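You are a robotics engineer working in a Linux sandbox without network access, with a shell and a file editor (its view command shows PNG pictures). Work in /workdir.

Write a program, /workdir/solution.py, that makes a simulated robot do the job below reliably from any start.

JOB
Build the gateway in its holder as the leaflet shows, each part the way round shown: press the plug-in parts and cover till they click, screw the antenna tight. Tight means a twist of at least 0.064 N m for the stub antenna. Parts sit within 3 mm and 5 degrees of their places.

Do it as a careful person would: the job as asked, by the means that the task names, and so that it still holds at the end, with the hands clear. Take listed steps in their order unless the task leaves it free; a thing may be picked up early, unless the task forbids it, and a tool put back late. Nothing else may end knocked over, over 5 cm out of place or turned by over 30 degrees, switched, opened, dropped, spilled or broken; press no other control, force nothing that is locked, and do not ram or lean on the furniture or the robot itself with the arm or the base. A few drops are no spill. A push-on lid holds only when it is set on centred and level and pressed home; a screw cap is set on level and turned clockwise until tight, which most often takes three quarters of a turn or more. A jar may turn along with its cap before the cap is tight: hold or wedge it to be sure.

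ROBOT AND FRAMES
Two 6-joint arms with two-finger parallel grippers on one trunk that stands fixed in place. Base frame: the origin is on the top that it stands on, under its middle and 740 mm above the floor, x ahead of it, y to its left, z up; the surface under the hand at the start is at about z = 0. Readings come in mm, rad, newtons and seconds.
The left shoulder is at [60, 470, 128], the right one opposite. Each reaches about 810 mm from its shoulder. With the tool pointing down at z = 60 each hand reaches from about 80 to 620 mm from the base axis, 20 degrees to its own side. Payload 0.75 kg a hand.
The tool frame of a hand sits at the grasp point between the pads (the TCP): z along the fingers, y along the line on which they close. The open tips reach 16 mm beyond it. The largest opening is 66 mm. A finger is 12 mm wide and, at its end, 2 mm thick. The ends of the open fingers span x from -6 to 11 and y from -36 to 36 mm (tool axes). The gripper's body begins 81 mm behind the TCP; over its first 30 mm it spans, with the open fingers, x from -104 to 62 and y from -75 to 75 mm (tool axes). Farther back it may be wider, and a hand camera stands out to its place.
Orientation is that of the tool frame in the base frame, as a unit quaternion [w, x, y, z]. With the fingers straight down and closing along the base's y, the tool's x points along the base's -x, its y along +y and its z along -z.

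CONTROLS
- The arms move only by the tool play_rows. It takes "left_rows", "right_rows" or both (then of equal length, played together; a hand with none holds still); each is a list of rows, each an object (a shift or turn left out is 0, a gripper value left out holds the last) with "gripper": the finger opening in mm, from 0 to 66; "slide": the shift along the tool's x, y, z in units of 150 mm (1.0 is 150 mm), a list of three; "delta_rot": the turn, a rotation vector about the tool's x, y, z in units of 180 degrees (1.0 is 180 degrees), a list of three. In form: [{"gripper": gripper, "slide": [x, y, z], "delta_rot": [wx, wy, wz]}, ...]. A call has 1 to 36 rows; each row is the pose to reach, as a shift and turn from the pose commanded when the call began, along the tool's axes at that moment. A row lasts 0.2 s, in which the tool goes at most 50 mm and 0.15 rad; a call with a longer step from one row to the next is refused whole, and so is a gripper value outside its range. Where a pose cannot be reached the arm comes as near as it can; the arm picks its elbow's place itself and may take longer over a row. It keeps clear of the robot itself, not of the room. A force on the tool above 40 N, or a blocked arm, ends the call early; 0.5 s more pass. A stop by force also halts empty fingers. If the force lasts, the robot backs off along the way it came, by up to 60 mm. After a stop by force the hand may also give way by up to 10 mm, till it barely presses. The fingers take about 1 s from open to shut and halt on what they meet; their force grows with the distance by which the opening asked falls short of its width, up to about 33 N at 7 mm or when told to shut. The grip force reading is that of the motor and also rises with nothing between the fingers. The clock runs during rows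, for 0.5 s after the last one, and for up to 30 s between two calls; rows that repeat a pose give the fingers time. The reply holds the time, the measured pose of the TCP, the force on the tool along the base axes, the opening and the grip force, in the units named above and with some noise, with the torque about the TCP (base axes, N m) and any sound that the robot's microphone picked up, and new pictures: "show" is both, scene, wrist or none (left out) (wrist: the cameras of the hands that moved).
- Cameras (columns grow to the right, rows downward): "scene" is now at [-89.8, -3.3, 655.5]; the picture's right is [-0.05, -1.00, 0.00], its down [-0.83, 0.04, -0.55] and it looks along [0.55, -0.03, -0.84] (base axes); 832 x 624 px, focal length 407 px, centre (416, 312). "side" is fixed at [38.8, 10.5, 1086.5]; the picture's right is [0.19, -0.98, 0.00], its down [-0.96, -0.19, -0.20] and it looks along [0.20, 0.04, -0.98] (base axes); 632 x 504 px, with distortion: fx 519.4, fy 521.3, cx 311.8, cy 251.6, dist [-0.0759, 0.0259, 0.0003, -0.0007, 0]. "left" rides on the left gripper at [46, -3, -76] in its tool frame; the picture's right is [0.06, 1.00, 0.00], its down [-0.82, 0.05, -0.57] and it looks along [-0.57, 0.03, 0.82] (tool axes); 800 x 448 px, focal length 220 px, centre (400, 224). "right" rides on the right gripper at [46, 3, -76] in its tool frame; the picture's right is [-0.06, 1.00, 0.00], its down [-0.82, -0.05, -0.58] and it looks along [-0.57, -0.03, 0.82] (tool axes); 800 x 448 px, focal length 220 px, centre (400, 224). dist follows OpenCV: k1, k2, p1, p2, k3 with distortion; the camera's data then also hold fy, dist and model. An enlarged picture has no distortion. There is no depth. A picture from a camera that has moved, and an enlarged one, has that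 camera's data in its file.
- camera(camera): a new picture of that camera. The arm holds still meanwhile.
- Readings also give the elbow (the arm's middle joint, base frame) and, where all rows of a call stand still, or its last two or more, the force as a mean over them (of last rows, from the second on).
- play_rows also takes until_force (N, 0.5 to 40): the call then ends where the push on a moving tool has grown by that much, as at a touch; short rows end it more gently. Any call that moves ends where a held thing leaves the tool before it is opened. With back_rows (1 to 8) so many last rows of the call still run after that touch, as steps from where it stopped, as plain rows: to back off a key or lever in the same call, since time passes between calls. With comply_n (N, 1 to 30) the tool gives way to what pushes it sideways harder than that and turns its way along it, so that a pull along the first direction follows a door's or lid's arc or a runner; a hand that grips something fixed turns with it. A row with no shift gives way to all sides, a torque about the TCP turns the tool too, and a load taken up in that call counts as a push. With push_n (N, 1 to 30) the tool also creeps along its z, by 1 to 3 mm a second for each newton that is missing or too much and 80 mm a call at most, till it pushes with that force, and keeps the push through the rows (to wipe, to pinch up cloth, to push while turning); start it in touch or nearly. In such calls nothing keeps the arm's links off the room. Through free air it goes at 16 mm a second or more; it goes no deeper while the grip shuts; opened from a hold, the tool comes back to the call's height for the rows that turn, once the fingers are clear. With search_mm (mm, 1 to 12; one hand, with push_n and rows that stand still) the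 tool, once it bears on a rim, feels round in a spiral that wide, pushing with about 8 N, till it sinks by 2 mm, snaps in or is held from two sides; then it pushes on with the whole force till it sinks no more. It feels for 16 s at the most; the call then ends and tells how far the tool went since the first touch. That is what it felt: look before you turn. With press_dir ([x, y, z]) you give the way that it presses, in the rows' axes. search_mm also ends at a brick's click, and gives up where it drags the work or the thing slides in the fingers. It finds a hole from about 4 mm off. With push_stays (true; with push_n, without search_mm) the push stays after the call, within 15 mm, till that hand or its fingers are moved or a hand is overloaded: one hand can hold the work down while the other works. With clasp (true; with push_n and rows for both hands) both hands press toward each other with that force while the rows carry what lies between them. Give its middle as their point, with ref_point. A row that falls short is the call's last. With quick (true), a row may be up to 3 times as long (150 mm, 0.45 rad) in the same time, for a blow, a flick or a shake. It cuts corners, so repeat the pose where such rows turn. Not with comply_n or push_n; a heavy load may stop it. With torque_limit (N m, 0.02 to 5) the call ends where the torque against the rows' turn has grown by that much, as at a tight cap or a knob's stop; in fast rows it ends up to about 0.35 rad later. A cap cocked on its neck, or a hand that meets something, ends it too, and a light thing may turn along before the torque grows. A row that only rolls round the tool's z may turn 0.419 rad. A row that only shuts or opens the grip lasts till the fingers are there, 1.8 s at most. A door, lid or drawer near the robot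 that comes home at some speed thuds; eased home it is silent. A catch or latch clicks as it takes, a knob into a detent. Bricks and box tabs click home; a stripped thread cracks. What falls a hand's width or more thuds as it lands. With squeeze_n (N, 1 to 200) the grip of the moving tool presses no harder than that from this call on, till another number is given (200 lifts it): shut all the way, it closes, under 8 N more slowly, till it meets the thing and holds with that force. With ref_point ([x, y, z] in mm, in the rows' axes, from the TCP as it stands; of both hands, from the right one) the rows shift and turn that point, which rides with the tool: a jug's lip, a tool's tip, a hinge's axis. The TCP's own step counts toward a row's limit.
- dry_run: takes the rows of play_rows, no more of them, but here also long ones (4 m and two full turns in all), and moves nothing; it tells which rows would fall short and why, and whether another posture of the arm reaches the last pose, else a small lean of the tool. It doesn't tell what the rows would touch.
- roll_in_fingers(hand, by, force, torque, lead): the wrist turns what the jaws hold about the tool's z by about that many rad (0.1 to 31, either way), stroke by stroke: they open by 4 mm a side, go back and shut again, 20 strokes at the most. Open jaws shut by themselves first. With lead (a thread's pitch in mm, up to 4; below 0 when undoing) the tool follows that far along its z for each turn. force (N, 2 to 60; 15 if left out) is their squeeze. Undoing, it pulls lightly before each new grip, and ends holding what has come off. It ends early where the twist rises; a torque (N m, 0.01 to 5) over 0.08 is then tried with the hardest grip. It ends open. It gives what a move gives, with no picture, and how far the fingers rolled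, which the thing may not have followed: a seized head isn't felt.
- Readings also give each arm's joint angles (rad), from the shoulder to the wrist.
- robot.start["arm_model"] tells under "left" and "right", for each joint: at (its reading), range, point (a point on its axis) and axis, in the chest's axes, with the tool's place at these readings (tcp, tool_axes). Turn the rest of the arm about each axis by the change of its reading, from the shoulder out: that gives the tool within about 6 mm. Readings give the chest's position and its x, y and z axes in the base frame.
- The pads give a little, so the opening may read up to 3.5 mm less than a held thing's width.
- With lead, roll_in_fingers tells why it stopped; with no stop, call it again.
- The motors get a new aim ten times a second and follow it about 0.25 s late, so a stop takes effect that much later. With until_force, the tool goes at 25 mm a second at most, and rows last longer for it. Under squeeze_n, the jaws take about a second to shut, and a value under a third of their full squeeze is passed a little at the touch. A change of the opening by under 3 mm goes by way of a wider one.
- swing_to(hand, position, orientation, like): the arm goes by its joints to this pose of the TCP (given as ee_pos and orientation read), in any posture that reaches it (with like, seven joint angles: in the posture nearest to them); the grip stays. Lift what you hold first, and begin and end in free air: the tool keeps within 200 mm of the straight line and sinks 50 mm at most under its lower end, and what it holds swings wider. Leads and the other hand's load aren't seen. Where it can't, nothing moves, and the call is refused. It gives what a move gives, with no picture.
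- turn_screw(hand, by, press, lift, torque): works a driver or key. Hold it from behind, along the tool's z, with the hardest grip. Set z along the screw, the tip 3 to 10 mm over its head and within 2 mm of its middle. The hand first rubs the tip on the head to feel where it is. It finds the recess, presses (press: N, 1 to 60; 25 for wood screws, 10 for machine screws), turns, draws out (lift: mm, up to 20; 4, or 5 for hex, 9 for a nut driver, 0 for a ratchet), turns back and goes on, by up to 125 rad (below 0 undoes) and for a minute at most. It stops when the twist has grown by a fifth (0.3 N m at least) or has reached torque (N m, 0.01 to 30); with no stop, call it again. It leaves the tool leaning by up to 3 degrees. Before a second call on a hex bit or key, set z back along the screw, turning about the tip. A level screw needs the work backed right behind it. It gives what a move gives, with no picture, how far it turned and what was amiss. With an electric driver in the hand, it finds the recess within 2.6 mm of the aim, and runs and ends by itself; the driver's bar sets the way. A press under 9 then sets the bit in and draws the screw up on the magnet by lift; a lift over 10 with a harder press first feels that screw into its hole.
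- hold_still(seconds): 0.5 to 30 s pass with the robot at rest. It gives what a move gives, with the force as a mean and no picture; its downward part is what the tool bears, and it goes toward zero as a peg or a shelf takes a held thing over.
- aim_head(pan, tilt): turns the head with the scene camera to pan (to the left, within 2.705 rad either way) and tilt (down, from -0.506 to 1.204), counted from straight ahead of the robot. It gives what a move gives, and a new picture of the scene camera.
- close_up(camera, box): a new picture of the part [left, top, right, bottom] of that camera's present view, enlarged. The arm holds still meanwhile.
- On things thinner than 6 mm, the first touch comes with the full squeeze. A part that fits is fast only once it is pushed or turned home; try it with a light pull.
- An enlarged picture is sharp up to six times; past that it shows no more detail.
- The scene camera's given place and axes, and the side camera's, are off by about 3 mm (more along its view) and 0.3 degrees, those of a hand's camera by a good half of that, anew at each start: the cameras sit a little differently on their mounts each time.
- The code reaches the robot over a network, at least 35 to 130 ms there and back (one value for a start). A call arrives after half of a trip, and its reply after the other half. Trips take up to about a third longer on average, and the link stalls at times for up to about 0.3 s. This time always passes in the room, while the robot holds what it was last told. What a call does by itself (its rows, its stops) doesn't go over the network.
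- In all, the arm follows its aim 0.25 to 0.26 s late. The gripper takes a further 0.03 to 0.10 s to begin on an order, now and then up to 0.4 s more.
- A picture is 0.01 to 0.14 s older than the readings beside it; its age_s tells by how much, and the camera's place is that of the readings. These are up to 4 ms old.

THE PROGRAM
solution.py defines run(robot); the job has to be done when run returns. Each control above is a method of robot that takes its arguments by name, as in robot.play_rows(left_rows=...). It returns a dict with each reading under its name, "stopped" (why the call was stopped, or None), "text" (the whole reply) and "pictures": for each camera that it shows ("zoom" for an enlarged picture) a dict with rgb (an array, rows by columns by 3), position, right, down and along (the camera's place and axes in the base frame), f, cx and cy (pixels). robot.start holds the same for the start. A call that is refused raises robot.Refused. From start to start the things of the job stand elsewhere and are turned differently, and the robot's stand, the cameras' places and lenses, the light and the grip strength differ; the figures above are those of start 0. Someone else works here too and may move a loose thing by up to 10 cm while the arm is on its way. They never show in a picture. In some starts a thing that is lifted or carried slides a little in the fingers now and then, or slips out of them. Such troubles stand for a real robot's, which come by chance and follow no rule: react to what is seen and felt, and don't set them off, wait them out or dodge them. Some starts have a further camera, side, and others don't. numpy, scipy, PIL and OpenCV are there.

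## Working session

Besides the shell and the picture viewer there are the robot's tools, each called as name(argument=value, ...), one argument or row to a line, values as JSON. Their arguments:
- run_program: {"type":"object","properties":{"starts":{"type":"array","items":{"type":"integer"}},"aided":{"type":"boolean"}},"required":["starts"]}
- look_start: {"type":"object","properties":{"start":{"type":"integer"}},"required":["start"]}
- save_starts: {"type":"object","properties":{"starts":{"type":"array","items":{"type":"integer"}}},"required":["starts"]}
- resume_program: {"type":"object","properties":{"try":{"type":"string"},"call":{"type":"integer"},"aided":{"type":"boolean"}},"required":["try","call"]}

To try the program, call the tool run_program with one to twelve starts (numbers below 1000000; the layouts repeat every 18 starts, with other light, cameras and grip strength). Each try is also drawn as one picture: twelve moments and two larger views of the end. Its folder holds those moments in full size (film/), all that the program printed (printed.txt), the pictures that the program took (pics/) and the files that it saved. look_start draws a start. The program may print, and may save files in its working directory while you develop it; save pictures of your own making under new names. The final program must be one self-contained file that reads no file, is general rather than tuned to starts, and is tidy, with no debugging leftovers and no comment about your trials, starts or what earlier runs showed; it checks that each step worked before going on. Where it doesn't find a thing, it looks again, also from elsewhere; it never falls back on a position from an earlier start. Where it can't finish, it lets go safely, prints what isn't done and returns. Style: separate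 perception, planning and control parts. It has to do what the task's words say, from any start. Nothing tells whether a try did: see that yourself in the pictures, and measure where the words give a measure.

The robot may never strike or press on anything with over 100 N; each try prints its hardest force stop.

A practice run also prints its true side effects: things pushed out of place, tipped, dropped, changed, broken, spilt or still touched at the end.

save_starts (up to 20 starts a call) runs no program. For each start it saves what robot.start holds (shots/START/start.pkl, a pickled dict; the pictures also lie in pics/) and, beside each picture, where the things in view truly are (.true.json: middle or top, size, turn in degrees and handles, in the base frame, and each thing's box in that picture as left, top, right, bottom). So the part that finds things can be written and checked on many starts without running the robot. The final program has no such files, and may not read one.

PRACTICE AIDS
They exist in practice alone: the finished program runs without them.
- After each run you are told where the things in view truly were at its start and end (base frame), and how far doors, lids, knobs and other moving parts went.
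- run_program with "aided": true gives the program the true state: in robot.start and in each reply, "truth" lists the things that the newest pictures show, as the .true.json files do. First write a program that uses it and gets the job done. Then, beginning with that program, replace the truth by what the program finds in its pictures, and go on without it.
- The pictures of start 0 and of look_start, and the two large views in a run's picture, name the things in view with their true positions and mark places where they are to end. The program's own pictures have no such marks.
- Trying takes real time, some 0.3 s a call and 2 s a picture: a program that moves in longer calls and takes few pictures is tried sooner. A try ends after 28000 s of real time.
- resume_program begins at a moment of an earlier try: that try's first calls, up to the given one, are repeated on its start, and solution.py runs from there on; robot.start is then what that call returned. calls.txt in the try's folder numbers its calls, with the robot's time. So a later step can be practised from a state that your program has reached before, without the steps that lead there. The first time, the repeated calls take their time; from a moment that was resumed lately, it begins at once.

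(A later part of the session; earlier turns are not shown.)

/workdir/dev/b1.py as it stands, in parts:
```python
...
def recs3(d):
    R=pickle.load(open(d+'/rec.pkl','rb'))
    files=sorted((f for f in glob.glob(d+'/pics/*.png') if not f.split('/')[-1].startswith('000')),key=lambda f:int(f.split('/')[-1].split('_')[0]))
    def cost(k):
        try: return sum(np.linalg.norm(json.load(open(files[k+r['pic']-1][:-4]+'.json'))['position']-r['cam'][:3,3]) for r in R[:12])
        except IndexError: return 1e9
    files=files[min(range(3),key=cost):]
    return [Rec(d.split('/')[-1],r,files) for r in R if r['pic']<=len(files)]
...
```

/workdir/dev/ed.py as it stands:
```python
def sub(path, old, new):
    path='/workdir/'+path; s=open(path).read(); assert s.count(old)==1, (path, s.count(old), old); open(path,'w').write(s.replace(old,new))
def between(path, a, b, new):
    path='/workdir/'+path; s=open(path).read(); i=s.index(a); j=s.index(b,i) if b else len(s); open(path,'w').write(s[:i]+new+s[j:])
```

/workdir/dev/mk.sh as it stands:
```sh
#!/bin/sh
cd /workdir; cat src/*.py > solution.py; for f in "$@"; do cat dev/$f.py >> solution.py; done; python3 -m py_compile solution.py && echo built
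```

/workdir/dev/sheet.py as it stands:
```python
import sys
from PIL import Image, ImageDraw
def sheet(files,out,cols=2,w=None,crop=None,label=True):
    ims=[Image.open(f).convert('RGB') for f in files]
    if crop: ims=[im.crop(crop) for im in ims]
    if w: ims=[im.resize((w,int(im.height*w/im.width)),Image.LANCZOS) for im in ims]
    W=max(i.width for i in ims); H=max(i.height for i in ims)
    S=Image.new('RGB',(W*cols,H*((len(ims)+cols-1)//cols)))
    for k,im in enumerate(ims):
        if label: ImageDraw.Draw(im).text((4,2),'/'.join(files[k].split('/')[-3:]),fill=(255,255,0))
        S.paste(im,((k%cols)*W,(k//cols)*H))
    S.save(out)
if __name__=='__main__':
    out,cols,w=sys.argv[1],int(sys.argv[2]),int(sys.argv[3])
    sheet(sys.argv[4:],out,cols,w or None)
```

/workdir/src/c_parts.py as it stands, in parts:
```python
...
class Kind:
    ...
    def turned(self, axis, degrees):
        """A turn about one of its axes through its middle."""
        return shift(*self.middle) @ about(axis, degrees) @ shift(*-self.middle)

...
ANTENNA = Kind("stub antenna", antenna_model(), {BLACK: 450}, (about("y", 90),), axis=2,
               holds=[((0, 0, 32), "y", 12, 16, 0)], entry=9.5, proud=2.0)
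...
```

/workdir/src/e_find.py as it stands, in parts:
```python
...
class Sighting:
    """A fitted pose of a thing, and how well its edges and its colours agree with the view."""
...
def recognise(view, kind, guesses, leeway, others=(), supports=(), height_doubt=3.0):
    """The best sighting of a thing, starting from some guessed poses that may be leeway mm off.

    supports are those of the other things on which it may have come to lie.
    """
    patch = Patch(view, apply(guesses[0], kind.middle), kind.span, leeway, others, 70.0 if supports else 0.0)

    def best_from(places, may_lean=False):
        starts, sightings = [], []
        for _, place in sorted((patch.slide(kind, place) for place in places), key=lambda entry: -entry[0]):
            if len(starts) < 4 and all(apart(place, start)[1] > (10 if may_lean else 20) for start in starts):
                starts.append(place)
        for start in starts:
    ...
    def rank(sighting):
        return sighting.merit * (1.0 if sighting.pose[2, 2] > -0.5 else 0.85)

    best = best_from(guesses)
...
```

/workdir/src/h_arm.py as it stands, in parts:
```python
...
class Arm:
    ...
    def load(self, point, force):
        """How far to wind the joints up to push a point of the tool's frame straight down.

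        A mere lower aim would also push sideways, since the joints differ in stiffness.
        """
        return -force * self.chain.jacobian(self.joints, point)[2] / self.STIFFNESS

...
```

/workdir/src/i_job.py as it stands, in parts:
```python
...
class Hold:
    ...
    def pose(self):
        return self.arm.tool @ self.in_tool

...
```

resume_program(
  try="036_start5",
  call=140,
  aided=true,
)

```text
start 5: the program ran to its end; ended at 657 s after 503 calls; force stops 0; side effects: none; picture: runs/041_start5/film.png
truly, at the start (base frame, mm): main board middle [27.0, 151.0, 16.0], turned 74.0 degrees; radio module middle [170.0, -311.0, 13.0], turned 71.0 degrees; input module middle [270.0, -106.0, 11.0], turned -13.0 degrees; relay middle [285.0, -407.0, 8.0], turned 62.0 degrees; relay middle [385.0, 97.0, 8.0], turned -94.0 degrees; backup cell middle [355.0, 15.0, 7.0], turned -54.0 degrees; gateway cover middle [324.0, 260.0, 19.0], turned 131.0 degrees; signal terminal middle [40.0, -144.0, 13.0], turned 129.0 degrees; power terminal middle [317.0, -233.0, 21.0], turned 124.0 degrees; stub antenna middle [316.0, -306.0, 35.0], turned -92.0 degrees; gateway leaflet middle [527.0, -65.0, 133.0], turned -90.0 degrees; gateway housing middle [229.0, 50.0, 16.0], turned -90.0 degrees; kitting mat middle [243.0, -228.0, 8.0], turned -92.0 degrees
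truly, at the end (base frame, mm): main board middle [230.0, 50.0, 33.0], turned -91.0 degrees; radio module middle [227.0, 97.0, 27.0], turned -91.0 degrees; input module middle [226.0, 3.0, 27.0], turned -91.0 degrees; relay middle [259.0, 57.0, 28.0], turned -91.0 degrees; relay middle [259.0, 21.0, 28.0], turned 89.0 degrees; backup cell middle [259.0, 95.0, 28.0], turned -91.0 degrees; gateway cover middle [230.0, 50.0, 35.0], turned -90.0 degrees; signal terminal middle [199.0, 90.0, 33.0], turned -91.0 degrees; power terminal middle [199.0, 20.0, 33.0], turned -90.0 degrees; stub antenna middle [261.0, -12.0, 70.0], turned 177.0 degrees; kitting mat middle [243.0, -228.0, 8.0], turned -92.0 degrees
0.1 0.2 0.0] gap 14.1 TRUE-est [-0.3 -0.1 0.1] yaw -90.0 tilt 1 foot 31.0
463.8  fixed o038 0.87 n244 [0.0 -0.0 0.3][0.1 0.0 0.1] doubt [0.19 0.23]
470.4  settle x4 [0.4 0.5 -0.3][0.0 -0.2 -0.1]
476.0   text: heard: snap
477.2  descend [0.3 -0.6 0.5][0.0 -0.0 0.1] aim -2.0 F [-1.3 -3.0 1.6] click
481.4  fixed o039 0.77 n217 [0.0 -0.1 -0.8][-0.1 -0.1 0.1] doubt [0.26 0.31]
481.4  again o040 0.88 [0.7 -1.0 1.3][0.1 -0.5 0.4] TRUE-est [-0.6 1.0 -0.7] yaw -90.0 tilt 0 foot 20.0
481.4 CHECK power terminal True TRUE-est [-0.0 -0.0 0.5] yaw -90.0 tilt 0 foot 20.0
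481.4 STATE 499
481.4 plan stub antenna [316 -306 2] right w12 open28 tilt0 seat cost 0.0 1.7s
491.3  lying o041 [1.2 2.7 3.8] turn 3 lean 0.5 low 6.2
491.3 plan stub antenna [318 -304 6] right w12 open28 tilt0 seat cost 0.3 1.6s
496.9  settle x1 [-1.4 0.6 0.8][-0.0 -0.1 -0.1]
496.9  again o042 0.93 [0.2 -0.2 1.0][-0.2 -0.0 0.6] 
498.7  settle x1 [-0.1 0.4 0.1][0.3 0.1 -0.2]
502.7  gripped off by [0.6 0.0 -1.1] gap 11.1
509.2  held o043 0.89 [-0.1 0.1 0.7][-0.2 0.4 -0.2] gap 11.1 TRUE-est [-1.1 0.3 -0.3] yaw -2.0 tilt 1 foot 75.0
509.2  fixed o044 0.84 n253 [-0.1 0.1 -0.2][0.6 -0.3 -0.1] doubt [0.35 0.27]
513.7  settle x1 [0.6 -0.4 -1.0][-0.2 -0.1 -0.0]
513.7  held o045 0.84 [-0.0 -0.0 0.6][0.0 0.5 -0.0] gap 11.1 TRUE-est [-2.0 0.5 0.5] yaw -2.0 tilt 1 foot 52.0
513.7  fixed o046 0.86 n309 [0.3 0.2 0.0][-0.1 -0.0 0.0] doubt [0.23 0.18]
519.0  settle x3 [0.1 -0.2 0.2][0.0 0.0 0.0]
525.6  descend [0.5 -0.1 0.3][-0.1 -0.2 0.2] aim -2.0 F [2.6 3.3 4.2] -
526.7  bear 4 r0.0 [0.8 -0.0 2.2][0.0 -0.2 0.2] F [2.4 2.0 10.7] -
535.5  settle x1 [1.0 -0.4 -0.2][0.1 -0.1 -0.1]
535.5  fixed o047 0.72 n196 [-0.1 0.4 0.6][-0.5 0.1 0.1] doubt [0.49 0.43]
535.5  again o048 0.92 [-0.4 0.0 1.9][-0.3 1.1 0.3] TRUE-est [-1.4 0.3 -1.3] yaw -82.0 tilt 0 foot 43.0
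539.7  settle x2 [0.5 0.2 0.8][0.2 0.0 0.1]
551.0  twist 0.088 F [1.9 3.9 -0.6] squeeze 0.0 gap 24.0
564.9  twist 0.122 F [1.4 3.0 -0.4] squeeze 29.0 gap 11.1
584.5  twist 0.112 F [-1.0 -1.5 -0.1] squeeze 29.1 gap 11.1
604.3  twist 0.123 F [-0.3 1.5 -0.2] squeeze 28.9 gap 11.1
624.2  twist 0.117 F [1.7 1.3 0.4] squeeze 28.9 gap 11.1
644.4  twist 0.225 F [0.1 -2.6 0.1] squeeze 28.7 gap 11.1
649.5  fixed o049 0.74 n146 [-0.2 1.1 -0.4][-0.8 -0.1 -0.2] doubt [0.77 0.70]
649.5  again o050 0.83 [0.1 -0.7 0.2][1.0 0.3 -1.9] TRUE-est [-1.2 0.2 0.3] yaw 177.0 tilt 0 foot 41.0
649.5 CHECK stub antenna True TRUE-est [-1.0 -1.0 0.5] yaw 177.0 tilt 0 foot 41.0
The gateway is built.
```

```bash
cd /workdir && ls runs | tail -4 && cat > dev/s.sh <<'EOF'
#!/bin/sh
# short log
for d in "$@"; do echo "== $d"; grep -aE "Setback|CHECK .* False|REJECT|NOT ALLOWED|LOST|Traceback|Error|gateway is|Not fitted|STAGE|MISSING| bear |centre|text: [^h]|thud|crack" /workdir/runs/$d/printed.txt | grep -av "in reach\|would fall" | cut -c1-${W:-150}; grep -a twist /workdir/runs/$d/printed.txt | awk '{printf "%s ", $3} END {print ""}'; done
EOF
dev/s.sh 041_start5; grep -av "in reach\|would fall" runs/040_start4/printed.txt | awk '$1>=320 && $1<=432' | cut -c1-190;  grep -av "in reach\|would fall" runs/040_start4/printed.txt | awk '$1>=521 && $1<=632' | cut -c1-190
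```

```text
038_start4
039_start4
040_start4
041_start5
== 041_start5
272.4  bear 6 r0.0 [-0.5 -0.2 3.2][-0.0 0.1 -0.1] F [-1.5 1.8 7.0] -
273.4  bear 10 r0.0 [-0.6 0.9 -0.1][0.4 0.1 -0.2] F [0.8 -0.9 9.4] click
320.7  centre x6 [-1.5 0.0 4.0][0.2 0.6 -0.0] F [-7.0 8.3 2.9] -
325.1  bear 4 r1.5 [-1.5 0.3 3.3][0.1 0.3 0.1] F [0.9 -1.8 8.8] -
333.8  centre x6 [-1.0 -0.1 2.9][0.3 0.7 0.0] F [-8.2 8.7 4.5] -
338.2  bear 4 r2.5 [-1.1 0.0 2.9][0.1 0.3 0.1] F [1.5 -2.9 11.5] -
346.9  centre x6 [-0.9 0.0 2.6][0.2 0.6 0.0] F [-6.5 10.3 7.9] -
347.9  bear 6 r0.0 [-1.0 0.3 2.5][0.4 0.6 0.1] F [0.7 0.5 14.1] -
348.9  centre x1 [-0.7 0.1 2.6][0.1 0.3 0.1] F [2.1 -6.0 2.7] -
349.9  bear 10 r0.0 [-0.8 0.3 2.5][0.1 0.3 0.1] F [0.7 -2.0 15.2] -
350.9  centre x1 [-0.7 0.1 2.6][0.1 0.3 0.1] F [-0.3 -1.3 4.1] -
351.9  bear 14 r0.0 [-0.4 0.0 1.6][0.1 0.3 0.3] F [0.9 -2.1 16.4] -
352.9  bear 18 r0.0 [0.3 0.6 -1.0][0.3 0.5 0.3] F [3.0 -3.3 18.9] click
526.7  bear 4 r0.0 [0.8 -0.0 2.2][0.0 -0.2 0.2] F [2.4 2.0 10.7] -
The gateway is built.
0.088 0.122 0.112 0.123 0.117 0.225 
320.6  fixed o034 0.64 n196 [-0.4 0.6 -0.7][-0.3 0.2 0.2] doubt [0.35 0.42]
320.6  again o035 0.80 [-0.6 0.1 -1.4][0.3 0.6 0.1] TRUE-est [0.5 0.9 1.4] yaw -90.0 tilt 0 foot 20.0
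320.6 CHECK relay True TRUE-est [0.0 1.0 -0.0] yaw -90.0 tilt 0 foot 20.0
320.6 STATE 318
320.6 plan backup cell [363 11 3] left w14 open30 tilt10 seat cost 1.8 0.4s
332.0  lying o036 [3.0 0.5 -4.8] turn 2 lean 2.4 low -2.3
332.0 plan backup cell [366 12 -2] left w14 open30 tilt10 seat cost 2.0 0.3s
335.1  settle x1 [0.6 1.3 -0.3][0.3 -0.1 0.1]
335.1  again o037 0.89 [-0.0 0.2 0.7][-0.1 2.7 0.2] 
342.8  settle x5 [0.7 0.3 1.3][-0.0 -0.1 -0.0]
346.7  gripped off by [-2.4 0.0 -0.3] gap 13.3
352.1  held o038 0.80 [-0.2 0.0 0.0][-0.2 -2.1 0.3] gap 13.3 TRUE-est [0.1 0.5 0.9] yaw -90.0 tilt 4 foot 59.0
352.1  NOT ALLOWED True True 30.0 -0.5719797920010965
358.4  held o039 0.84 [-0.1 -0.2 0.3][1.2 -0.5 -0.3] gap 13.3 TRUE-est [-0.3 -0.7 1.4] yaw -84.0 tilt 0 foot 26.0
367.9  descend [-0.3 -1.1 -0.6][-0.3 0.0 -0.1] aim -6.1 F [0.8 0.5 9.3] -
379.2 SURVEY backup  [363 10 10] | cover [304 305 19] | signal  [73 21 15] | power t [148 -319 10] lean91 | stub an [244 -259 32]
379.2 STATE 357
379.2 plan backup cell [363 10 3] left w14 open30 tilt0 seat cost 2.1 0.3s
388.7  fixed o040 0.77 n542 [1.4 -0.8 0.1][-0.1 -0.1 0.1] doubt [0.19 0.22]
392.0  lying o041 [2.0 2.1 -4.7] turn 3 lean 2.4 low -2.5
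392.0 plan backup cell [365 12 -2] left w14 open30 tilt0 seat cost 2.7 0.3s
395.1  settle x1 [0.1 1.3 -1.0][0.1 0.1 0.0]
395.1  again o042 0.88 [0.4 -2.6 3.3][-0.9 3.2 -0.0] 
397.1  settle x1 [0.3 0.0 0.5][0.1 0.1 -0.3]
401.1  gripped off by [-1.7 0.0 -2.2] gap 13.3
406.8  held o043 0.79 [1.6 -0.0 2.5][-0.6 0.4 -0.5] gap 13.3 TRUE-est [1.1 0.2 1.2] yaw -89.0 tilt 2 foot 57.0
406.8  fixed o044 0.62 n162 [-1.0 0.8 -0.4][0.3 0.3 0.1] doubt [0.41 0.43]
411.1  settle x2 [-0.2 0.0 -0.9][0.1 -0.1 0.1]
411.1  held o045 0.81 [0.1 0.0 -0.6][0.3 -1.5 -0.1] gap 13.3 TRUE-est [1.1 0.5 -0.4] yaw -90.0 tilt 2 foot 32.0
411.1  fixed o046 0.65 n188 [-0.5 -0.3 0.9][-0.1 0.1 -0.1] doubt [0.29 0.29]
419.2  settle x5 [-0.1 -0.1 0.4][-0.2 -0.0 -0.3]
424.5  descend [0.5 -0.2 0.7][0.1 -0.2 -0.3] aim -2.0 F [-0.6 2.1 5.6] -
425.5  bear 6 r0.0 [0.6 0.3 3.5][0.1 -0.2 -0.1] F [-0.9 1.0 6.9] -
425.5   text: heard: snap
426.8  bear 10 r0.0 [0.4 1.1 -1.1][0.2 -0.1 -0.1] F [-0.8 -0.4 9.3] click
431.1  fixed o047 0.59 n182 [1.0 0.1 -0.9][0.3 0.1 -0.2] doubt [0.36 0.47]
431.1  again o048 0.82 [0.0 1.4 0.7][-0.3 -0.1 -0.2] TRUE-est [1.0 -0.6 -0.9] yaw -90.0 tilt 1 foot 20.0
431.1 CHECK backup cell True TRUE-est [1.0 0.8 -0.2] yaw -90.0 tilt 1 foot 20.0
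431.1 STATE 391
431.1 plan cover [304 305 0] left w45 open61 tilt0 seat cost 0.0 0.1s
521.1  fixed o063 0.70 n298 [0.1 -0.9 -0.3][0.2 -0.2 -0.0] doubt [0.21 0.20]
521.1  again o064 0.93 [-0.0 0.2 2.1][0.0 0.4 -0.2] TRUE-est [-0.0 -0.2 -1.5] yaw -90.0 tilt 0 foot 20.0
521.1 CHECK signal terminal True TRUE-est [0.0 0.0 0.5] yaw -90.0 tilt 0 foot 20.0
521.1 STATE 531
521.1 plan power terminal [147 -307 10] right w11 open27 tilt100 STAGE[321 -186 8] cost 23.8 1.4s
536.7  lying o065 [0.2 -0.9 -0.8] turn 180 lean 88.8 low 1.0
536.7 plan power terminal [149 -333 9] right w11 open27 tilt50 STAGE[315 -315 0] cost 15.3 1.4s
545.3  lying o066 [-1.4 -1.3 -1.4] turn 180 lean 77.3 low -2.6
545.3 plan power terminal [146 -309 5] right w11 open27 tilt110 STAGE[304 -169 8] cost 25.1 1.4s
553.1  settle x1 [0.7 1.3 -0.3][0.3 -0.1 -0.0]
553.1  again o067 0.96 [0.8 1.0 2.8][11.7 -0.1 -0.0] 
556.7  settle x2 [-0.2 -0.4 0.3][0.0 -0.1 -0.2]
560.6  gripped off by [0.4 0.0 -0.1] gap 9.9
567.0  held o068 0.71 [0.4 -0.0 0.6][-0.1 0.0 0.1] gap 9.9 TRUE-est [0.4 2.5 0.8] yaw -46.0 tilt 91 foot 28.0
577.8  descend [1.4 -0.6 -0.8][0.2 -0.4 -0.1] aim -6.7 F [-3.2 -1.6 12.7] -
582.1 STATE 657
582.1 plan power terminal [306 -169 7] right w11 open27 tilt40 STAGE[245 -350 0] cost 12.1 1.4s
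589.6  lying o069 [4.4 4.0 4.0] turn 1 lean 90.8 low 2.9
589.6 plan power terminal [310 -165 11] right w11 open27 tilt40 STAGE[245 -350 0] cost 12.7 1.4s
596.3  settle x1 [-1.0 -0.5 -1.2][0.1 -0.3 0.0]
596.3  again o070 0.75 [0.7 -0.5 0.3][-0.3 -0.2 -0.3] 
598.1  settle x1 [0.7 0.2 -0.2][-0.1 -0.1 -0.2]
602.0  gripped off by [-0.8 0.0 0.4] gap 9.9
608.8  held o071 0.89 [0.4 -0.1 0.8][0.0 0.0 0.2] gap 9.9 TRUE-est [-1.5 -2.3 -1.3] yaw 1.0 tilt 1 foot 27.0
617.9  descend [0.6 0.3 1.2][-0.0 0.2 -0.0] aim -2.4 F [2.1 -0.3 10.9] -
622.6 STATE 721
622.6 plan power terminal [245 -350 1] right w15 open31 tilt10 seat cost 0.5 0.6s
629.3  lying o072 [-3.1 -0.8 -0.1] turn 180 lean 0.9 low 1.0
629.3 plan power terminal [242 -350 1] right w15 open31 tilt10 seat cost 0.5 0.6s
```

```bash
cd /workdir && python3 dev/sheet.py view/a.png 3 530 runs/040_start4/o06[5-9]* runs/040_start4/o072*
```

```text
(no output)
```

View /workdir/view/a.png

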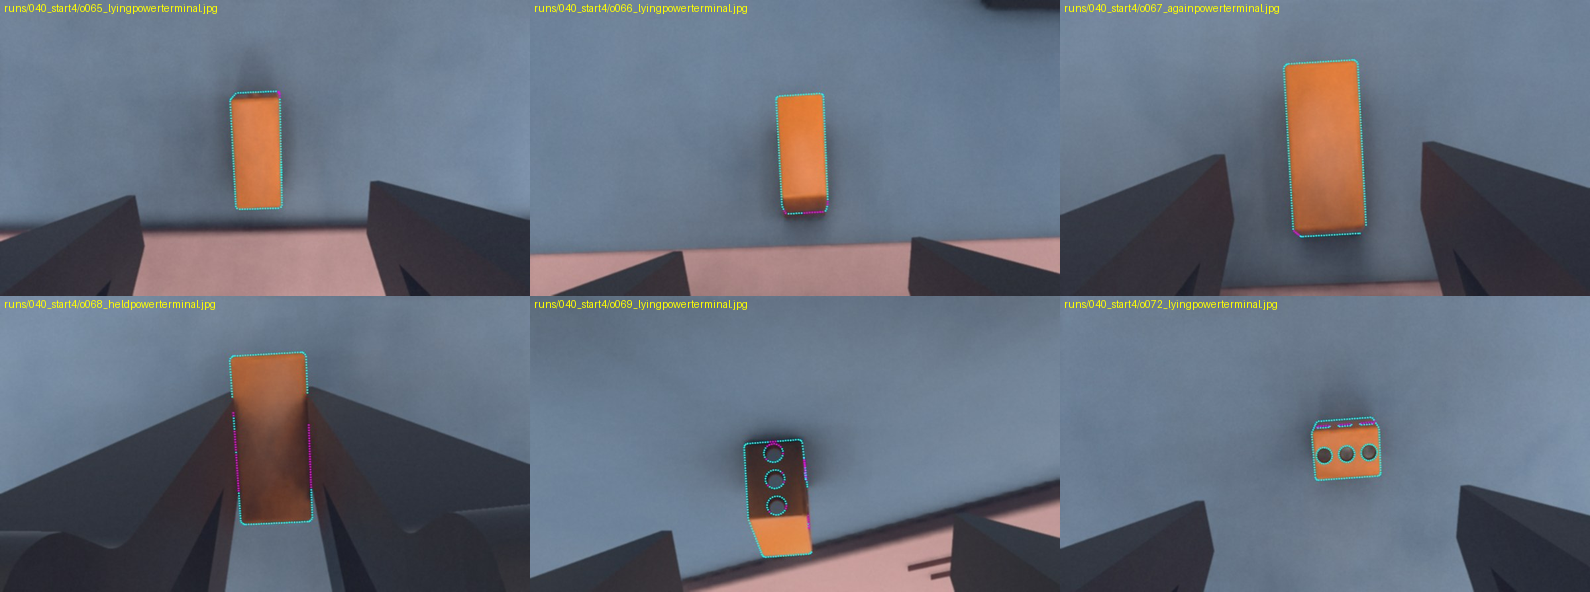

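```bash
cd /workdir/dev && cat > g2.py <<'EOF'
from b1 import *
R=recs3('/workdir/runs/040_start4')
for r in R:
    if r.name.startswith('lying') and r.kind.small and r.kind is not ANTENNA:
        v=r.view; kind=r.kind
        d=np.linalg.norm(json.load(open(r.file[:-4]+'.json'))['position']-r.cam[:3,3])
        others=r.fingers+r.others()
        S=[Sighting(v,kind,p,others,8.0,rough=False) for p in [r.pose]+[r.pose@kind.turned(a,180) for a in 'xyz']]
        print(r.n,kind.name,'%.0f'%d,['%.1f'%s.merit for s in S])
EOF
python3 g2.py
```

```text
1 input module 4 ['98.2', '0.0', '0.0', '0.0']
4 input module 5 ['135.0', '0.0', '0.0', '7.4']
12 radio module 6 ['123.5', '12.8', '14.3', '8.3']
20 relay 4 ['109.3', '65.2', '65.2', '109.3']
28 relay 5 ['139.6', '84.6', '84.6', '139.6']
36 backup cell 7 ['130.4', '130.4', '1.7', '1.7']
41 backup cell 7 ['97.8', '97.8', '1.6', '1.6']
57 signal terminal 7 ['109.7', '43.2', '43.2', '109.7']
65 power terminal 3 ['96.7', '91.1', '91.1', '96.7']
66 power terminal 3 ['70.6', '66.1', '66.1', '70.6']
69 power terminal 4 ['43.5', '30.7', '30.7', '43.5']
72 power terminal 2 ['93.3', '39.4', '39.4', '93.3']
```

```bash
cd /workdir && python3 - <<'EOF'
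import sys; sys.path.insert(0,'/workdir/dev')
from ed import *
sub('src/e_find.py','''        return sighting.merit * (1.0 if sighting.pose[2, 2] > -0.5 else 0.85)
''','''        return sighting.merit * (1.0 + 0.08 * sighting.pose[:3, 2] @ guesses[0][:3, 2])
''')
sub('src/e_find.py','''    supports are those of the other things on which it may have come to lie.
''','''    supports are those of the other things on which it may have come to lie. Where the view leaves open which end
    is its top, the first guess decides.
''')
EOF
dev/mk.sh probe
```

```text
built
```

run_program(
  starts=[7,11,15],
  aided=true,
)

```text
start 7: the program ran to its end; ended at 842 s after 1157 calls; force stops 0; side effects: none; picture: runs/042_start7/film.png
truly, at the start (base frame, mm): main board middle [111.0, 204.0, 16.0], turned -41.0 degrees; radio module middle [129.0, -96.0, 7.0], turned -142.0 degrees; input module middle [253.0, -130.0, 11.0], turned 51.0 degrees; relay middle [249.0, 45.0, 7.0], turned 107.0 degrees; relay middle [225.0, -344.0, 8.0], turned 45.0 degrees; backup cell middle [489.0, -313.0, 11.0], turned 5.0 degrees; gateway cover middle [399.0, 411.0, 19.0], turned -126.0 degrees; signal terminal middle [497.0, -261.0, 6.0], turned -179.0 degrees; power terminal middle [472.0, -109.0, 19.0], turned -117.0 degrees; stub antenna middle [450.0, -290.0, 35.0], turned -90.0 degrees; gateway housing middle [329.0, 50.0, 16.0], turned -90.0 degrees; kitting mat middle [375.0, -215.0, 8.0], turned -90.0 degrees; gateway leaflet middle [647.0, -11.0, 133.0], turned -81.0 degrees
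truly, at the end (base frame, mm): main board middle [330.0, 50.0, 33.0], turned -90.0 degrees; radio module middle [327.0, 97.0, 27.0], turned -90.0 degrees; input module middle [326.0, 3.0, 27.0], turned -90.0 degrees; relay middle [359.0, 58.0, 28.0], turned -91.0 degrees; relay middle [359.0, 22.0, 28.0], turned -90.0 degrees; backup cell middle [359.0, 95.0, 28.0], turned -90.0 degrees; gateway cover middle [330.0, 50.0, 35.0], turned -90.0 degrees; signal terminal middle [299.0, 90.0, 33.0], turned -90.0 degrees; power terminal middle [299.0, 20.0, 33.0], turned -90.0 degrees; stub antenna middle [362.0, -11.0, 70.0], turned -8.0 degrees; kitting mat middle [375.0, -215.0, 8.0], turned -90.0 degrees
.8 -2.0][-0.1 0.1 0.1]
648.7  held o080 0.67 [-0.0 0.0 0.0][-0.1 -0.1 0.1] gap 14.1 TRUE-est [-1.4 -0.1 -1.4] yaw -90.0 tilt 0 foot 29.0
648.7  fixed o081 0.87 n235 [0.4 -0.3 0.4][-0.1 -0.0 -0.2] doubt [0.21 0.25]
661.0  settle x8 [0.8 1.1 0.2][-0.1 0.1 -0.4]
665.1   text: heard: snap
666.5  descend [0.8 0.9 1.0][-0.1 -0.0 -0.3] aim -0.8 F [-1.6 -1.8 6.6] click
670.7  fixed o082 0.74 n209 [0.2 0.3 -0.6][0.2 0.2 0.2] doubt [0.26 0.35]
670.7  again o083 0.84 [0.7 -0.6 2.0][-0.2 -0.4 -0.4] TRUE-est [-0.6 0.6 -1.5] yaw -90.0 tilt 0 foot 20.0
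670.7 CHECK power terminal True TRUE-est [-0.0 -0.0 0.5] yaw -90.0 tilt 0 foot 20.0
670.7 STATE 1052
670.7 plan stub antenna [458 -288 3] right w12 open28 tilt0 seat cost 1.6 1.4s
678.4  lying o084 [-1.4 1.0 1.9] turn 178 lean 0.3 low 4.4
678.4 plan stub antenna [456 -287 4] right w12 open28 tilt0 seat cost 1.7 1.4s
686.1  settle x3 [0.9 1.0 1.4][0.1 -0.3 -0.0]
686.1  again o085 0.92 [0.4 -0.0 3.5][-0.6 0.3 2.0] 
688.5  settle x1 [0.8 -0.5 0.4][0.1 -0.1 0.1]
692.7  gripped off by [0.3 0.0 1.1] gap 11.1
700.7  held o086 0.82 [0.3 -0.6 1.4][0.8 0.8 -0.2] gap 11.1 TRUE-est [0.9 0.3 0.4] yaw 172.0 tilt 1 foot 77.0
700.7  fixed o087 0.58 n52 [0.7 1.1 1.4][-1.3 0.3 0.0] doubt [0.94 0.67]
705.3  settle x1 [-0.4 -0.8 0.6][-0.0 -0.1 0.2]
705.3  held o088 0.71 [-0.1 0.1 0.4][-0.2 0.2 -0.2] gap 11.1 TRUE-est [1.6 0.7 1.8] yaw 173.0 tilt 1 foot 56.0
705.3  fixed o089 0.73 n72 [0.1 -0.5 -0.5][0.1 0.0 0.2] doubt [0.54 0.43]
713.5  settle x5 [0.2 -0.4 -0.5][-0.0 0.0 -0.3]
720.6  descend [0.2 0.7 0.3][0.3 -0.2 -0.1] aim -2.0 F [-1.4 -2.4 -0.7] -
721.6  bear 4 r0.0 [-0.1 0.2 1.0][0.1 0.0 -0.1] F [-4.7 -7.0 0.3] -
734.0  settle x1 [0.7 0.9 -1.7][-0.0 0.3 -0.1]
734.0  fixed o090 0.62 n221 [-0.6 0.9 0.1][-0.1 -0.6 0.2] doubt [0.40 0.43]
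734.0  again o091 0.88 [1.4 0.6 1.0][0.5 -1.9 0.3] TRUE-est [0.2 1.8 1.3] yaw -69.0 tilt 0 foot 43.0
744.2  settle x6 [-0.5 -0.7 0.8][-0.0 -0.1 0.0]
755.5  twist 0.095 F [4.7 7.3 1.1] squeeze 0.1 gap 23.9
769.6  twist 0.104 F [2.4 4.3 0.7] squeeze 33.3 gap 10.9
789.4  twist 0.095 F [2.2 2.6 -0.2] squeeze 33.5 gap 11.1
809.7  twist 0.105 F [-4.5 -6.9 0.3] squeeze 32.9 gap 11.1
829.4  twist 0.231 F [6.9 9.0 3.3] squeeze 33.1 gap 11.1
834.4  fixed o092 0.63 n196 [-0.4 0.7 -0.5][-0.0 0.0 -0.0] doubt [0.53 0.53]
834.4  again o093 0.86 [-0.0 -1.0 -0.6][1.2 0.1 1.0] TRUE-est [-0.0 1.6 1.1] yaw -8.0 tilt 0 foot 41.0
834.4 CHECK stub antenna True TRUE-est [-0.0 -0.0 0.5] yaw -8.0 tilt 0 foot 41.0
The gateway is built.

start 11: the program ran to its end; ended at 859 s after 1834 calls; force stops 0; side effects: none; picture: runs/042_start11/film.png
truly, at the start (base frame, mm): main board middle [83.0, 231.0, 16.0], turned -139.0 degrees; radio module middle [27.0, -103.0, 7.0], turned 132.0 degrees; input module middle [338.0, -367.0, 7.0], turned -98.0 degrees; relay middle [494.0, -240.0, 8.0], turned -87.0 degrees; relay middle [271.0, -344.0, 8.0], turned -162.0 degrees; backup cell middle [427.0, 12.0, 7.0], turned 144.0 degrees; gateway cover middle [367.0, 408.0, 19.0], turned -123.0 degrees; signal terminal middle [429.0, -50.0, 13.0], turned 3.0 degrees; power terminal middle [230.0, -116.0, 19.0], turned 97.0 degrees; stub antenna middle [348.0, -228.0, 35.0], turned -92.0 degrees; gateway housing middle [279.0, 100.0, 16.0], turned -90.0 degrees; kitting mat middle [275.0, -151.0, 8.0], turned -92.0 degrees; gateway leaflet middle [605.0, 43.0, 133.0], turned -88.0 degrees
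truly, at the end (base frame, mm): main board middle [280.0, 100.0, 33.0], turned -91.0 degrees; radio module middle [277.0, 147.0, 27.0], turned -91.0 degrees; input module middle [276.0, 53.0, 27.0], turned -91.0 degrees; relay middle [309.0, 108.0, 28.0], turned -90.0 degrees; relay middle [309.0, 72.0, 28.0], turned 90.0 degrees; backup cell middle [310.0, 144.0, 27.0], turned -91.0 degrees; gateway cover middle [280.0, 100.0, 35.0], turned -90.0 degrees; signal terminal middle [249.0, 140.0, 33.0], turned 89.0 degrees; power terminal middle [249.0, 70.0, 33.0], turned 89.0 degrees; stub antenna middle [311.0, 39.0, 70.0], turned 153.0 degrees
1.2 CHECK power terminal True TRUE-est [-0.0 0.0 0.5] yaw 90.0 tilt 0 foot 20.0
671.2 STATE 1714
671.2 plan stub antenna [348 -231 2] right w12 open28 tilt40 seat cost 16.1 1.4s
678.1  lying o084 [-2.4 3.4 0.6] turn 1 lean 0.8 low 2.9
678.1 plan stub antenna [346 -228 3] right w12 open28 tilt40 seat cost 16.2 1.4s
682.0  settle x1 [-0.2 -0.4 2.0][0.5 0.1 0.0]
682.0  again o085 0.92 [-0.7 0.5 2.4][-0.2 -0.6 -4.2] 
683.8  settle x1 [-0.2 0.3 0.7][0.3 -0.1 0.0]
687.7  gripped off by [0.3 0.0 0.4] gap 11.0
692.5  held o086 0.91 [-0.7 -0.0 1.1][-0.5 -0.4 0.5] gap 11.0 TRUE-est [0.2 0.7 1.4] yaw -28.0 tilt 0 foot 75.0
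692.5  fixed o087 0.80 n103 [-1.6 -0.8 -1.6][0.4 0.0 0.0] doubt [1.17 0.68]
692.5  BEARING REJECTED
696.9  settle x1 [1.3 -0.5 0.0][-0.2 0.1 -0.3]
696.9  held o088 0.85 [-0.2 -0.0 0.2][-0.5 -0.2 0.6] gap 11.0 TRUE-est [0.7 0.6 1.3] yaw -28.0 tilt 1 foot 55.0
696.9  fixed o089 0.82 n148 [-1.7 -0.4 -0.4][0.3 0.1 0.1] doubt [0.56 0.34]
700.4  settle x2 [-0.6 0.0 -0.7][-0.0 -0.2 -0.1]
704.5  descend [-0.4 1.0 4.4][0.2 -0.6 0.4] aim 0.8 F [-1.1 -0.3 6.2] -
707.4  centre x3 [0.2 -0.3 3.6][-0.4 0.1 -0.2] F [3.5 9.9 -0.5] -
711.8  bear 4 r1.5 [0.4 -1.2 1.0][-0.4 0.3 -0.3] F [-0.8 2.0 6.5] -
713.1  descend [0.9 0.5 -0.8][-0.1 -0.0 0.2] aim -2.0 F [0.0 0.9 5.5] -
717.4 STATE 1743
717.4 plan stub antenna [311 40 42] left w12 open28 tilt0 seat cost 0.0 0.3s
726.9  fixed o090 0.73 n275 [-3.6 0.3 1.7][0.4 -0.7 0.2] doubt [0.27 0.47]
726.9  lying o091 [-1.4 -1.6 -3.5] turn 122 lean 0.9 low 38.1
726.9 plan stub antenna [309 39 38] left w12 open28 tilt0 seat cost 0.3 0.3s
731.0  settle x1 [-0.2 1.6 -0.9][0.1 0.0 -0.3]
731.0  fixed o092 0.75 n286 [-0.3 -0.7 -0.4][0.3 0.1 -0.1] doubt [0.24 0.37]
731.0  again o093 0.86 [0.8 0.2 3.1][-0.7 0.3 -3.3] TRUE-est [-0.4 1.5 1.8] yaw -27.0 tilt 0 foot 43.0
745.0  settle x9 [0.8 -0.8 -1.0][-0.2 0.2 -0.0]
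755.3  twist 0.070 F [-2.7 3.5 -1.7] squeeze 0.1 gap 24.0
769.0  twist 0.082 F [2.7 -3.9 0.9] squeeze 29.7 gap 11.0
788.3  twist 0.085 F [1.9 -4.7 0.7] squeeze 28.8 gap 11.0
807.9  twist 0.075 F [-0.7 3.4 0.2] squeeze 29.5 gap 11.0
827.8  twist 0.080 F [-1.5 2.5 0.7] squeeze 29.0 gap 11.0
846.9  twist 0.205 F [-3.3 3.4 -0.2] squeeze 29.1 gap 11.0
851.5  fixed o094 0.67 n89 [1.0 -0.6 -1.1][-0.4 1.0 -0.4] doubt [0.52 0.43]
851.5  again o095 0.76 [-0.5 -0.1 -1.8][0.4 -0.8 -0.1] TRUE-est [-0.1 0.3 2.3] yaw 153.0 tilt 0 foot 41.0
851.5 CHECK stub antenna True TRUE-est [-1.0 -0.0 0.5] yaw 153.0 tilt 0 foot 41.0
The gateway is built.

start 15: the program ran to its end; ended at 577 s after 362 calls; force stops 0; side effects: none; picture: runs/042_start15/film.png
truly, at the start (base frame, mm): main board middle [67.0, 207.0, 16.0], turned 175.0 degrees; radio module middle [253.0, -423.0, 11.0], turned -45.0 degrees; input module middle [364.0, 6.0, 7.0], turned 80.0 degrees; relay middle [98.0, -85.0, 8.0], turned 35.0 degrees; relay middle [32.0, -258.0, 8.0], turned 130.0 degrees; backup cell middle [73.0, -15.0, 7.0], turned 104.0 degrees; gateway cover middle [274.0, 307.0, 19.0], turned -180.0 degrees; signal terminal middle [323.0, -133.0, 13.0], turned 114.0 degrees; power terminal middle [169.0, -175.0, 6.0], turned 175.0 degrees; stub antenna middle [306.0, -368.0, 35.0], turned -83.0 degrees; gateway leaflet middle [533.0, -97.0, 133.0], turned -100.0 degrees; kitting mat middle [223.0, -302.0, 8.0], turned -83.0 degrees; gateway housing middle [229.0, 0.0, 16.0], turned -90.0 degrees
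truly, at the end (base frame, mm): main board middle [67.0, 207.0, 16.0], turned 175.0 degrees; radio module middle [253.0, -423.0, 11.0], turned -45.0 degrees; input module middle [364.0, 6.0, 7.0], turned 80.0 degrees; relay middle [98.0, -85.0, 8.0], turned 35.0 degrees; relay middle [32.0, -258.0, 8.0], turned 130.0 degrees; backup cell middle [73.0, -15.0, 7.0], turned 104.0 degrees; gateway cover middle [274.0, 307.0, 19.0], turned -180.0 degrees; signal terminal middle [323.0, -133.0, 13.0], turned 114.0 degrees; power terminal middle [169.0, -175.0, 6.0], turned 175.0 degrees; stub antenna middle [306.0, -368.0, 35.0], turned -83.0 degrees; kitting mat middle [223.0, -302.0, 8.0], turned -83.0 degrees
 27.9  fixed o001 0.85 n360 [13.5 -3.9 -0.5][-0.7 1.3 0.1] doubt [0.23 0.31]
 40.6  fixed o002 0.81 n320 [11.7 -6.1 2.5][-1.7 0.0 -0.8] doubt [0.23 0.33]
Setback with the main board: no clear way for the hand
Setback with the main board: no clear way for the hand
Setback with the main board: no clear way for the hand
Setback with the main board: no clear way for the hand
Setback with the main board: no clear way for the hand
Setback with the main board: no clear way for the hand
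Setback with the main board: no clear way for the hand
Setback with the main board: no clear way for the hand
Setback with the main board: no clear way for the hand
Setback with the main board: no clear way for the hand
Setback with the main board: no clear way for the hand
Setback with the main board: no clear way for the hand
Setback with the main board: no clear way for the hand
Setback with the main board: no clear way for the hand
Setback with the main board: no clear way for the hand
Not fitted: main board, input module, radio module, relay, relay, backup cell, cover, signal terminal, power terminal, stub antenna
```

```bash
cd /workdir && dev/s.sh 042_start7 042_start11; head -30 runs/042_start15/calls.txt | cut -c1-160; ls runs/042_start15/pics | head -40 | tr '\n' ' '
```

```text
== 042_start7
175.4 plan relay [261 50 7] right w20 open36 tilt40 STAGE[105 -35 0] cost 12.3 1.5s
190.0 plan relay [264 50 6] right w20 open36 tilt40 STAGE[175 0 0] cost 11.5 1.7s
284.6  centre x2 [0.0 -0.3 -0.3][0.4 0.4 -0.1] F [-7.5 9.9 2.4] -
285.8  bear 6 r0.0 [0.1 -0.5 -1.3][-0.1 -0.1 -0.0] F [3.7 -5.2 10.6] click
340.9 plan backup cell [493 -311 2] right w14 open30 tilt10 STAGE[140 35 -0] cost 7.9 1.8s
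352.3 plan backup cell [494 -310 3] right w14 open30 tilt10 STAGE[140 35 -0] cost 8.1 1.9s
395.3 plan backup cell [140 36 -1] right w14 open30 tilt0 STAGE[176 35 -0] cost 7.7 2.2s
408.9 plan backup cell [140 35 -2] right w14 open30 tilt0 STAGE[176 -35 -0] cost 7.8 2.2s
495.1  bear 6 r0.0 [-0.6 0.1 3.9][-0.0 -0.1 0.2] F [1.5 -0.9 7.9] -
496.1  bear 10 r0.0 [-1.1 1.1 -0.3][0.1 0.1 0.2] F [3.2 -4.2 9.5] click
610.5  bear 6 r0.0 [-0.1 0.4 0.2][-0.0 0.1 -0.0] F [0.0 5.3 8.0] click
721.6  bear 4 r0.0 [-0.1 0.2 1.0][0.1 0.0 -0.1] F [-4.7 -7.0 0.3] -
The gateway is built.
0.095 0.104 0.095 0.105 0.231 
== 042_start11
121.9  bear 6 r0.0 [-0.1 0.7 -0.5][-0.2 0.2 -0.1] F [-2.5 -7.8 7.4] click
126.0 plan radio module [21 -104 2] right w22 open28 tilt0 STAGE[105 -35 0] cost 6.0 1.8s
141.3 plan radio module [26 -103 -1] right w22 open28 tilt0 STAGE[105 0 0] cost 6.0 1.7s
180.4 plan radio module [104 0 0] right w22 open28 tilt40 STAGE[64 -136 23] cost 23.9 3.4s
197.2 plan radio module [103 -1 -2] right w22 open28 tilt20 STAGE[105 70 0] cost 8.6 2.0s
212.0 plan radio module [103 -0 -1] right w22 open28 tilt40 STAGE[64 -136 23] cost 25.4 3.3s
228.3 plan radio module [103 -1 -1] right w22 open28 tilt20 STAGE[105 70 0] cost 8.6 2.0s
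242.9 plan radio module [103 -0 -1] right w22 open28 tilt40 STAGE[64 -136 23] cost 25.4 3.1s
259.9 plan radio module [103 -1 -1] right w22 open28 tilt20 STAGE[105 70 0] cost 8.6 2.0s
Setback with the radio module: it does not keep still
342.4  centre x2 [0.1 -0.5 2.3][-0.1 0.1 0.3] F [2.7 -6.4 1.4] -
346.7  bear 4 r1.5 [0.1 -0.7 2.1][-0.1 0.1 0.3] F [1.6 -2.3 9.2] -
350.2  bear 6 r0.0 [0.1 -1.1 0.8][-0.3 0.0 0.3] F [2.5 -2.7 12.1] -
351.2  bear 10 r0.0 [-0.2 -0.8 -0.2][-0.2 0.1 0.3] F [1.5 -2.3 14.9] click
451.6  bear 6 r0.0 [-0.7 -0.0 -2.0][-0.1 0.2 0.2] F [1.4 1.1 7.6] click
513.9  bear 6 r0.0 [0.4 0.3 4.1][-0.1 -0.1 0.1] F [0.9 -1.4 8.0] -
514.8  bear 10 r0.0 [0.3 0.6 0.5][0.2 -0.0 0.2] F [1.0 -0.8 10.5] -
516.0  centre x1 [-0.3 0.3 0.2][0.2 0.1 0.3] F [2.2 0.5 3.3] -
517.0  bear 14 r0.0 [-0.5 0.3 -1.1][-0.1 0.1 0.1] F [1.0 -1.9 20.9] click
666.1  centre x2 [0.4 0.1 0.9][-0.4 0.1 -0.3] F [-1.9 -15.1 1.4] -
667.1  bear 6 r0.0 [0.7 -0.2 -0.4][-0.4 -0.0 -0.2] F [0.5 8.0 12.1] click
692.5  BEARING REJECTED
707.4  centre x3 [0.2 -0.3 3.6][-0.4 0.1 -0.2] F [3.5 9.9 -0.5] -
711.8  bear 4 r1.5 [0.4 -1.2 1.0][-0.4 0.3 -0.3] F [-0.8 2.0 6.5] -
The gateway is built.
0.070 0.082 0.085 0.075 0.080 0.205 
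1 0.2 s close_up
2 0.4 s close_up
3 1.3 s swing_to
4 4.7 s play_rows
5 5.6 s swing_to
6 9.3 s play_rows
7 9.4 s camera
8 10.5 s close_up
9 11.1 s close_up
10 11.6 s close_up
11 12.6 s close_up
12 13.0 s close_up
13 13.4 s close_up
14 13.8 s close_up
15 14.3 s close_up
16 14.7 s close_up
17 15.2 s close_up
18 15.6 s close_up
19 16.0 s close_up
20 16.5 s close_up
21 17.0 s close_up
22 21.1 s play_rows
23 21.3 s camera
24 22.3 s close_up
25 23.7 s close_up
26 27.9 s play_rows
27 28.0 s close_up
28 30.0 s play_rows
29 30.1 s camera
30 31.2 s close_up
000_left.json 000_left.png 000_right.json 000_right.png 000_scene.json 000_scene.png 000_side.json 000_side.png 001_zoom.json 001_zoom.png 002_zoom.json 002_zoom.png 008_scene.json 008_scene.png 009_zoom.json 009_zoom.png 010_zoom.json 010_zoom.png 011_zoom.json 011_zoom.png 012_zoom.json 012_zoom.png 013_zoom.json 013_zoom.png 014_zoom.json 014_zoom.png 015_zoom.json 015_zoom.png 016_zoom.json 016_zoom.png 017_zoom.json 017_zoom.png 019_zoom.json 019_zoom.png 020_zoom.json 020_zoom.png 021_zoom.json 021_zoom.png 022_zoom.json 022_zoom.png 
```

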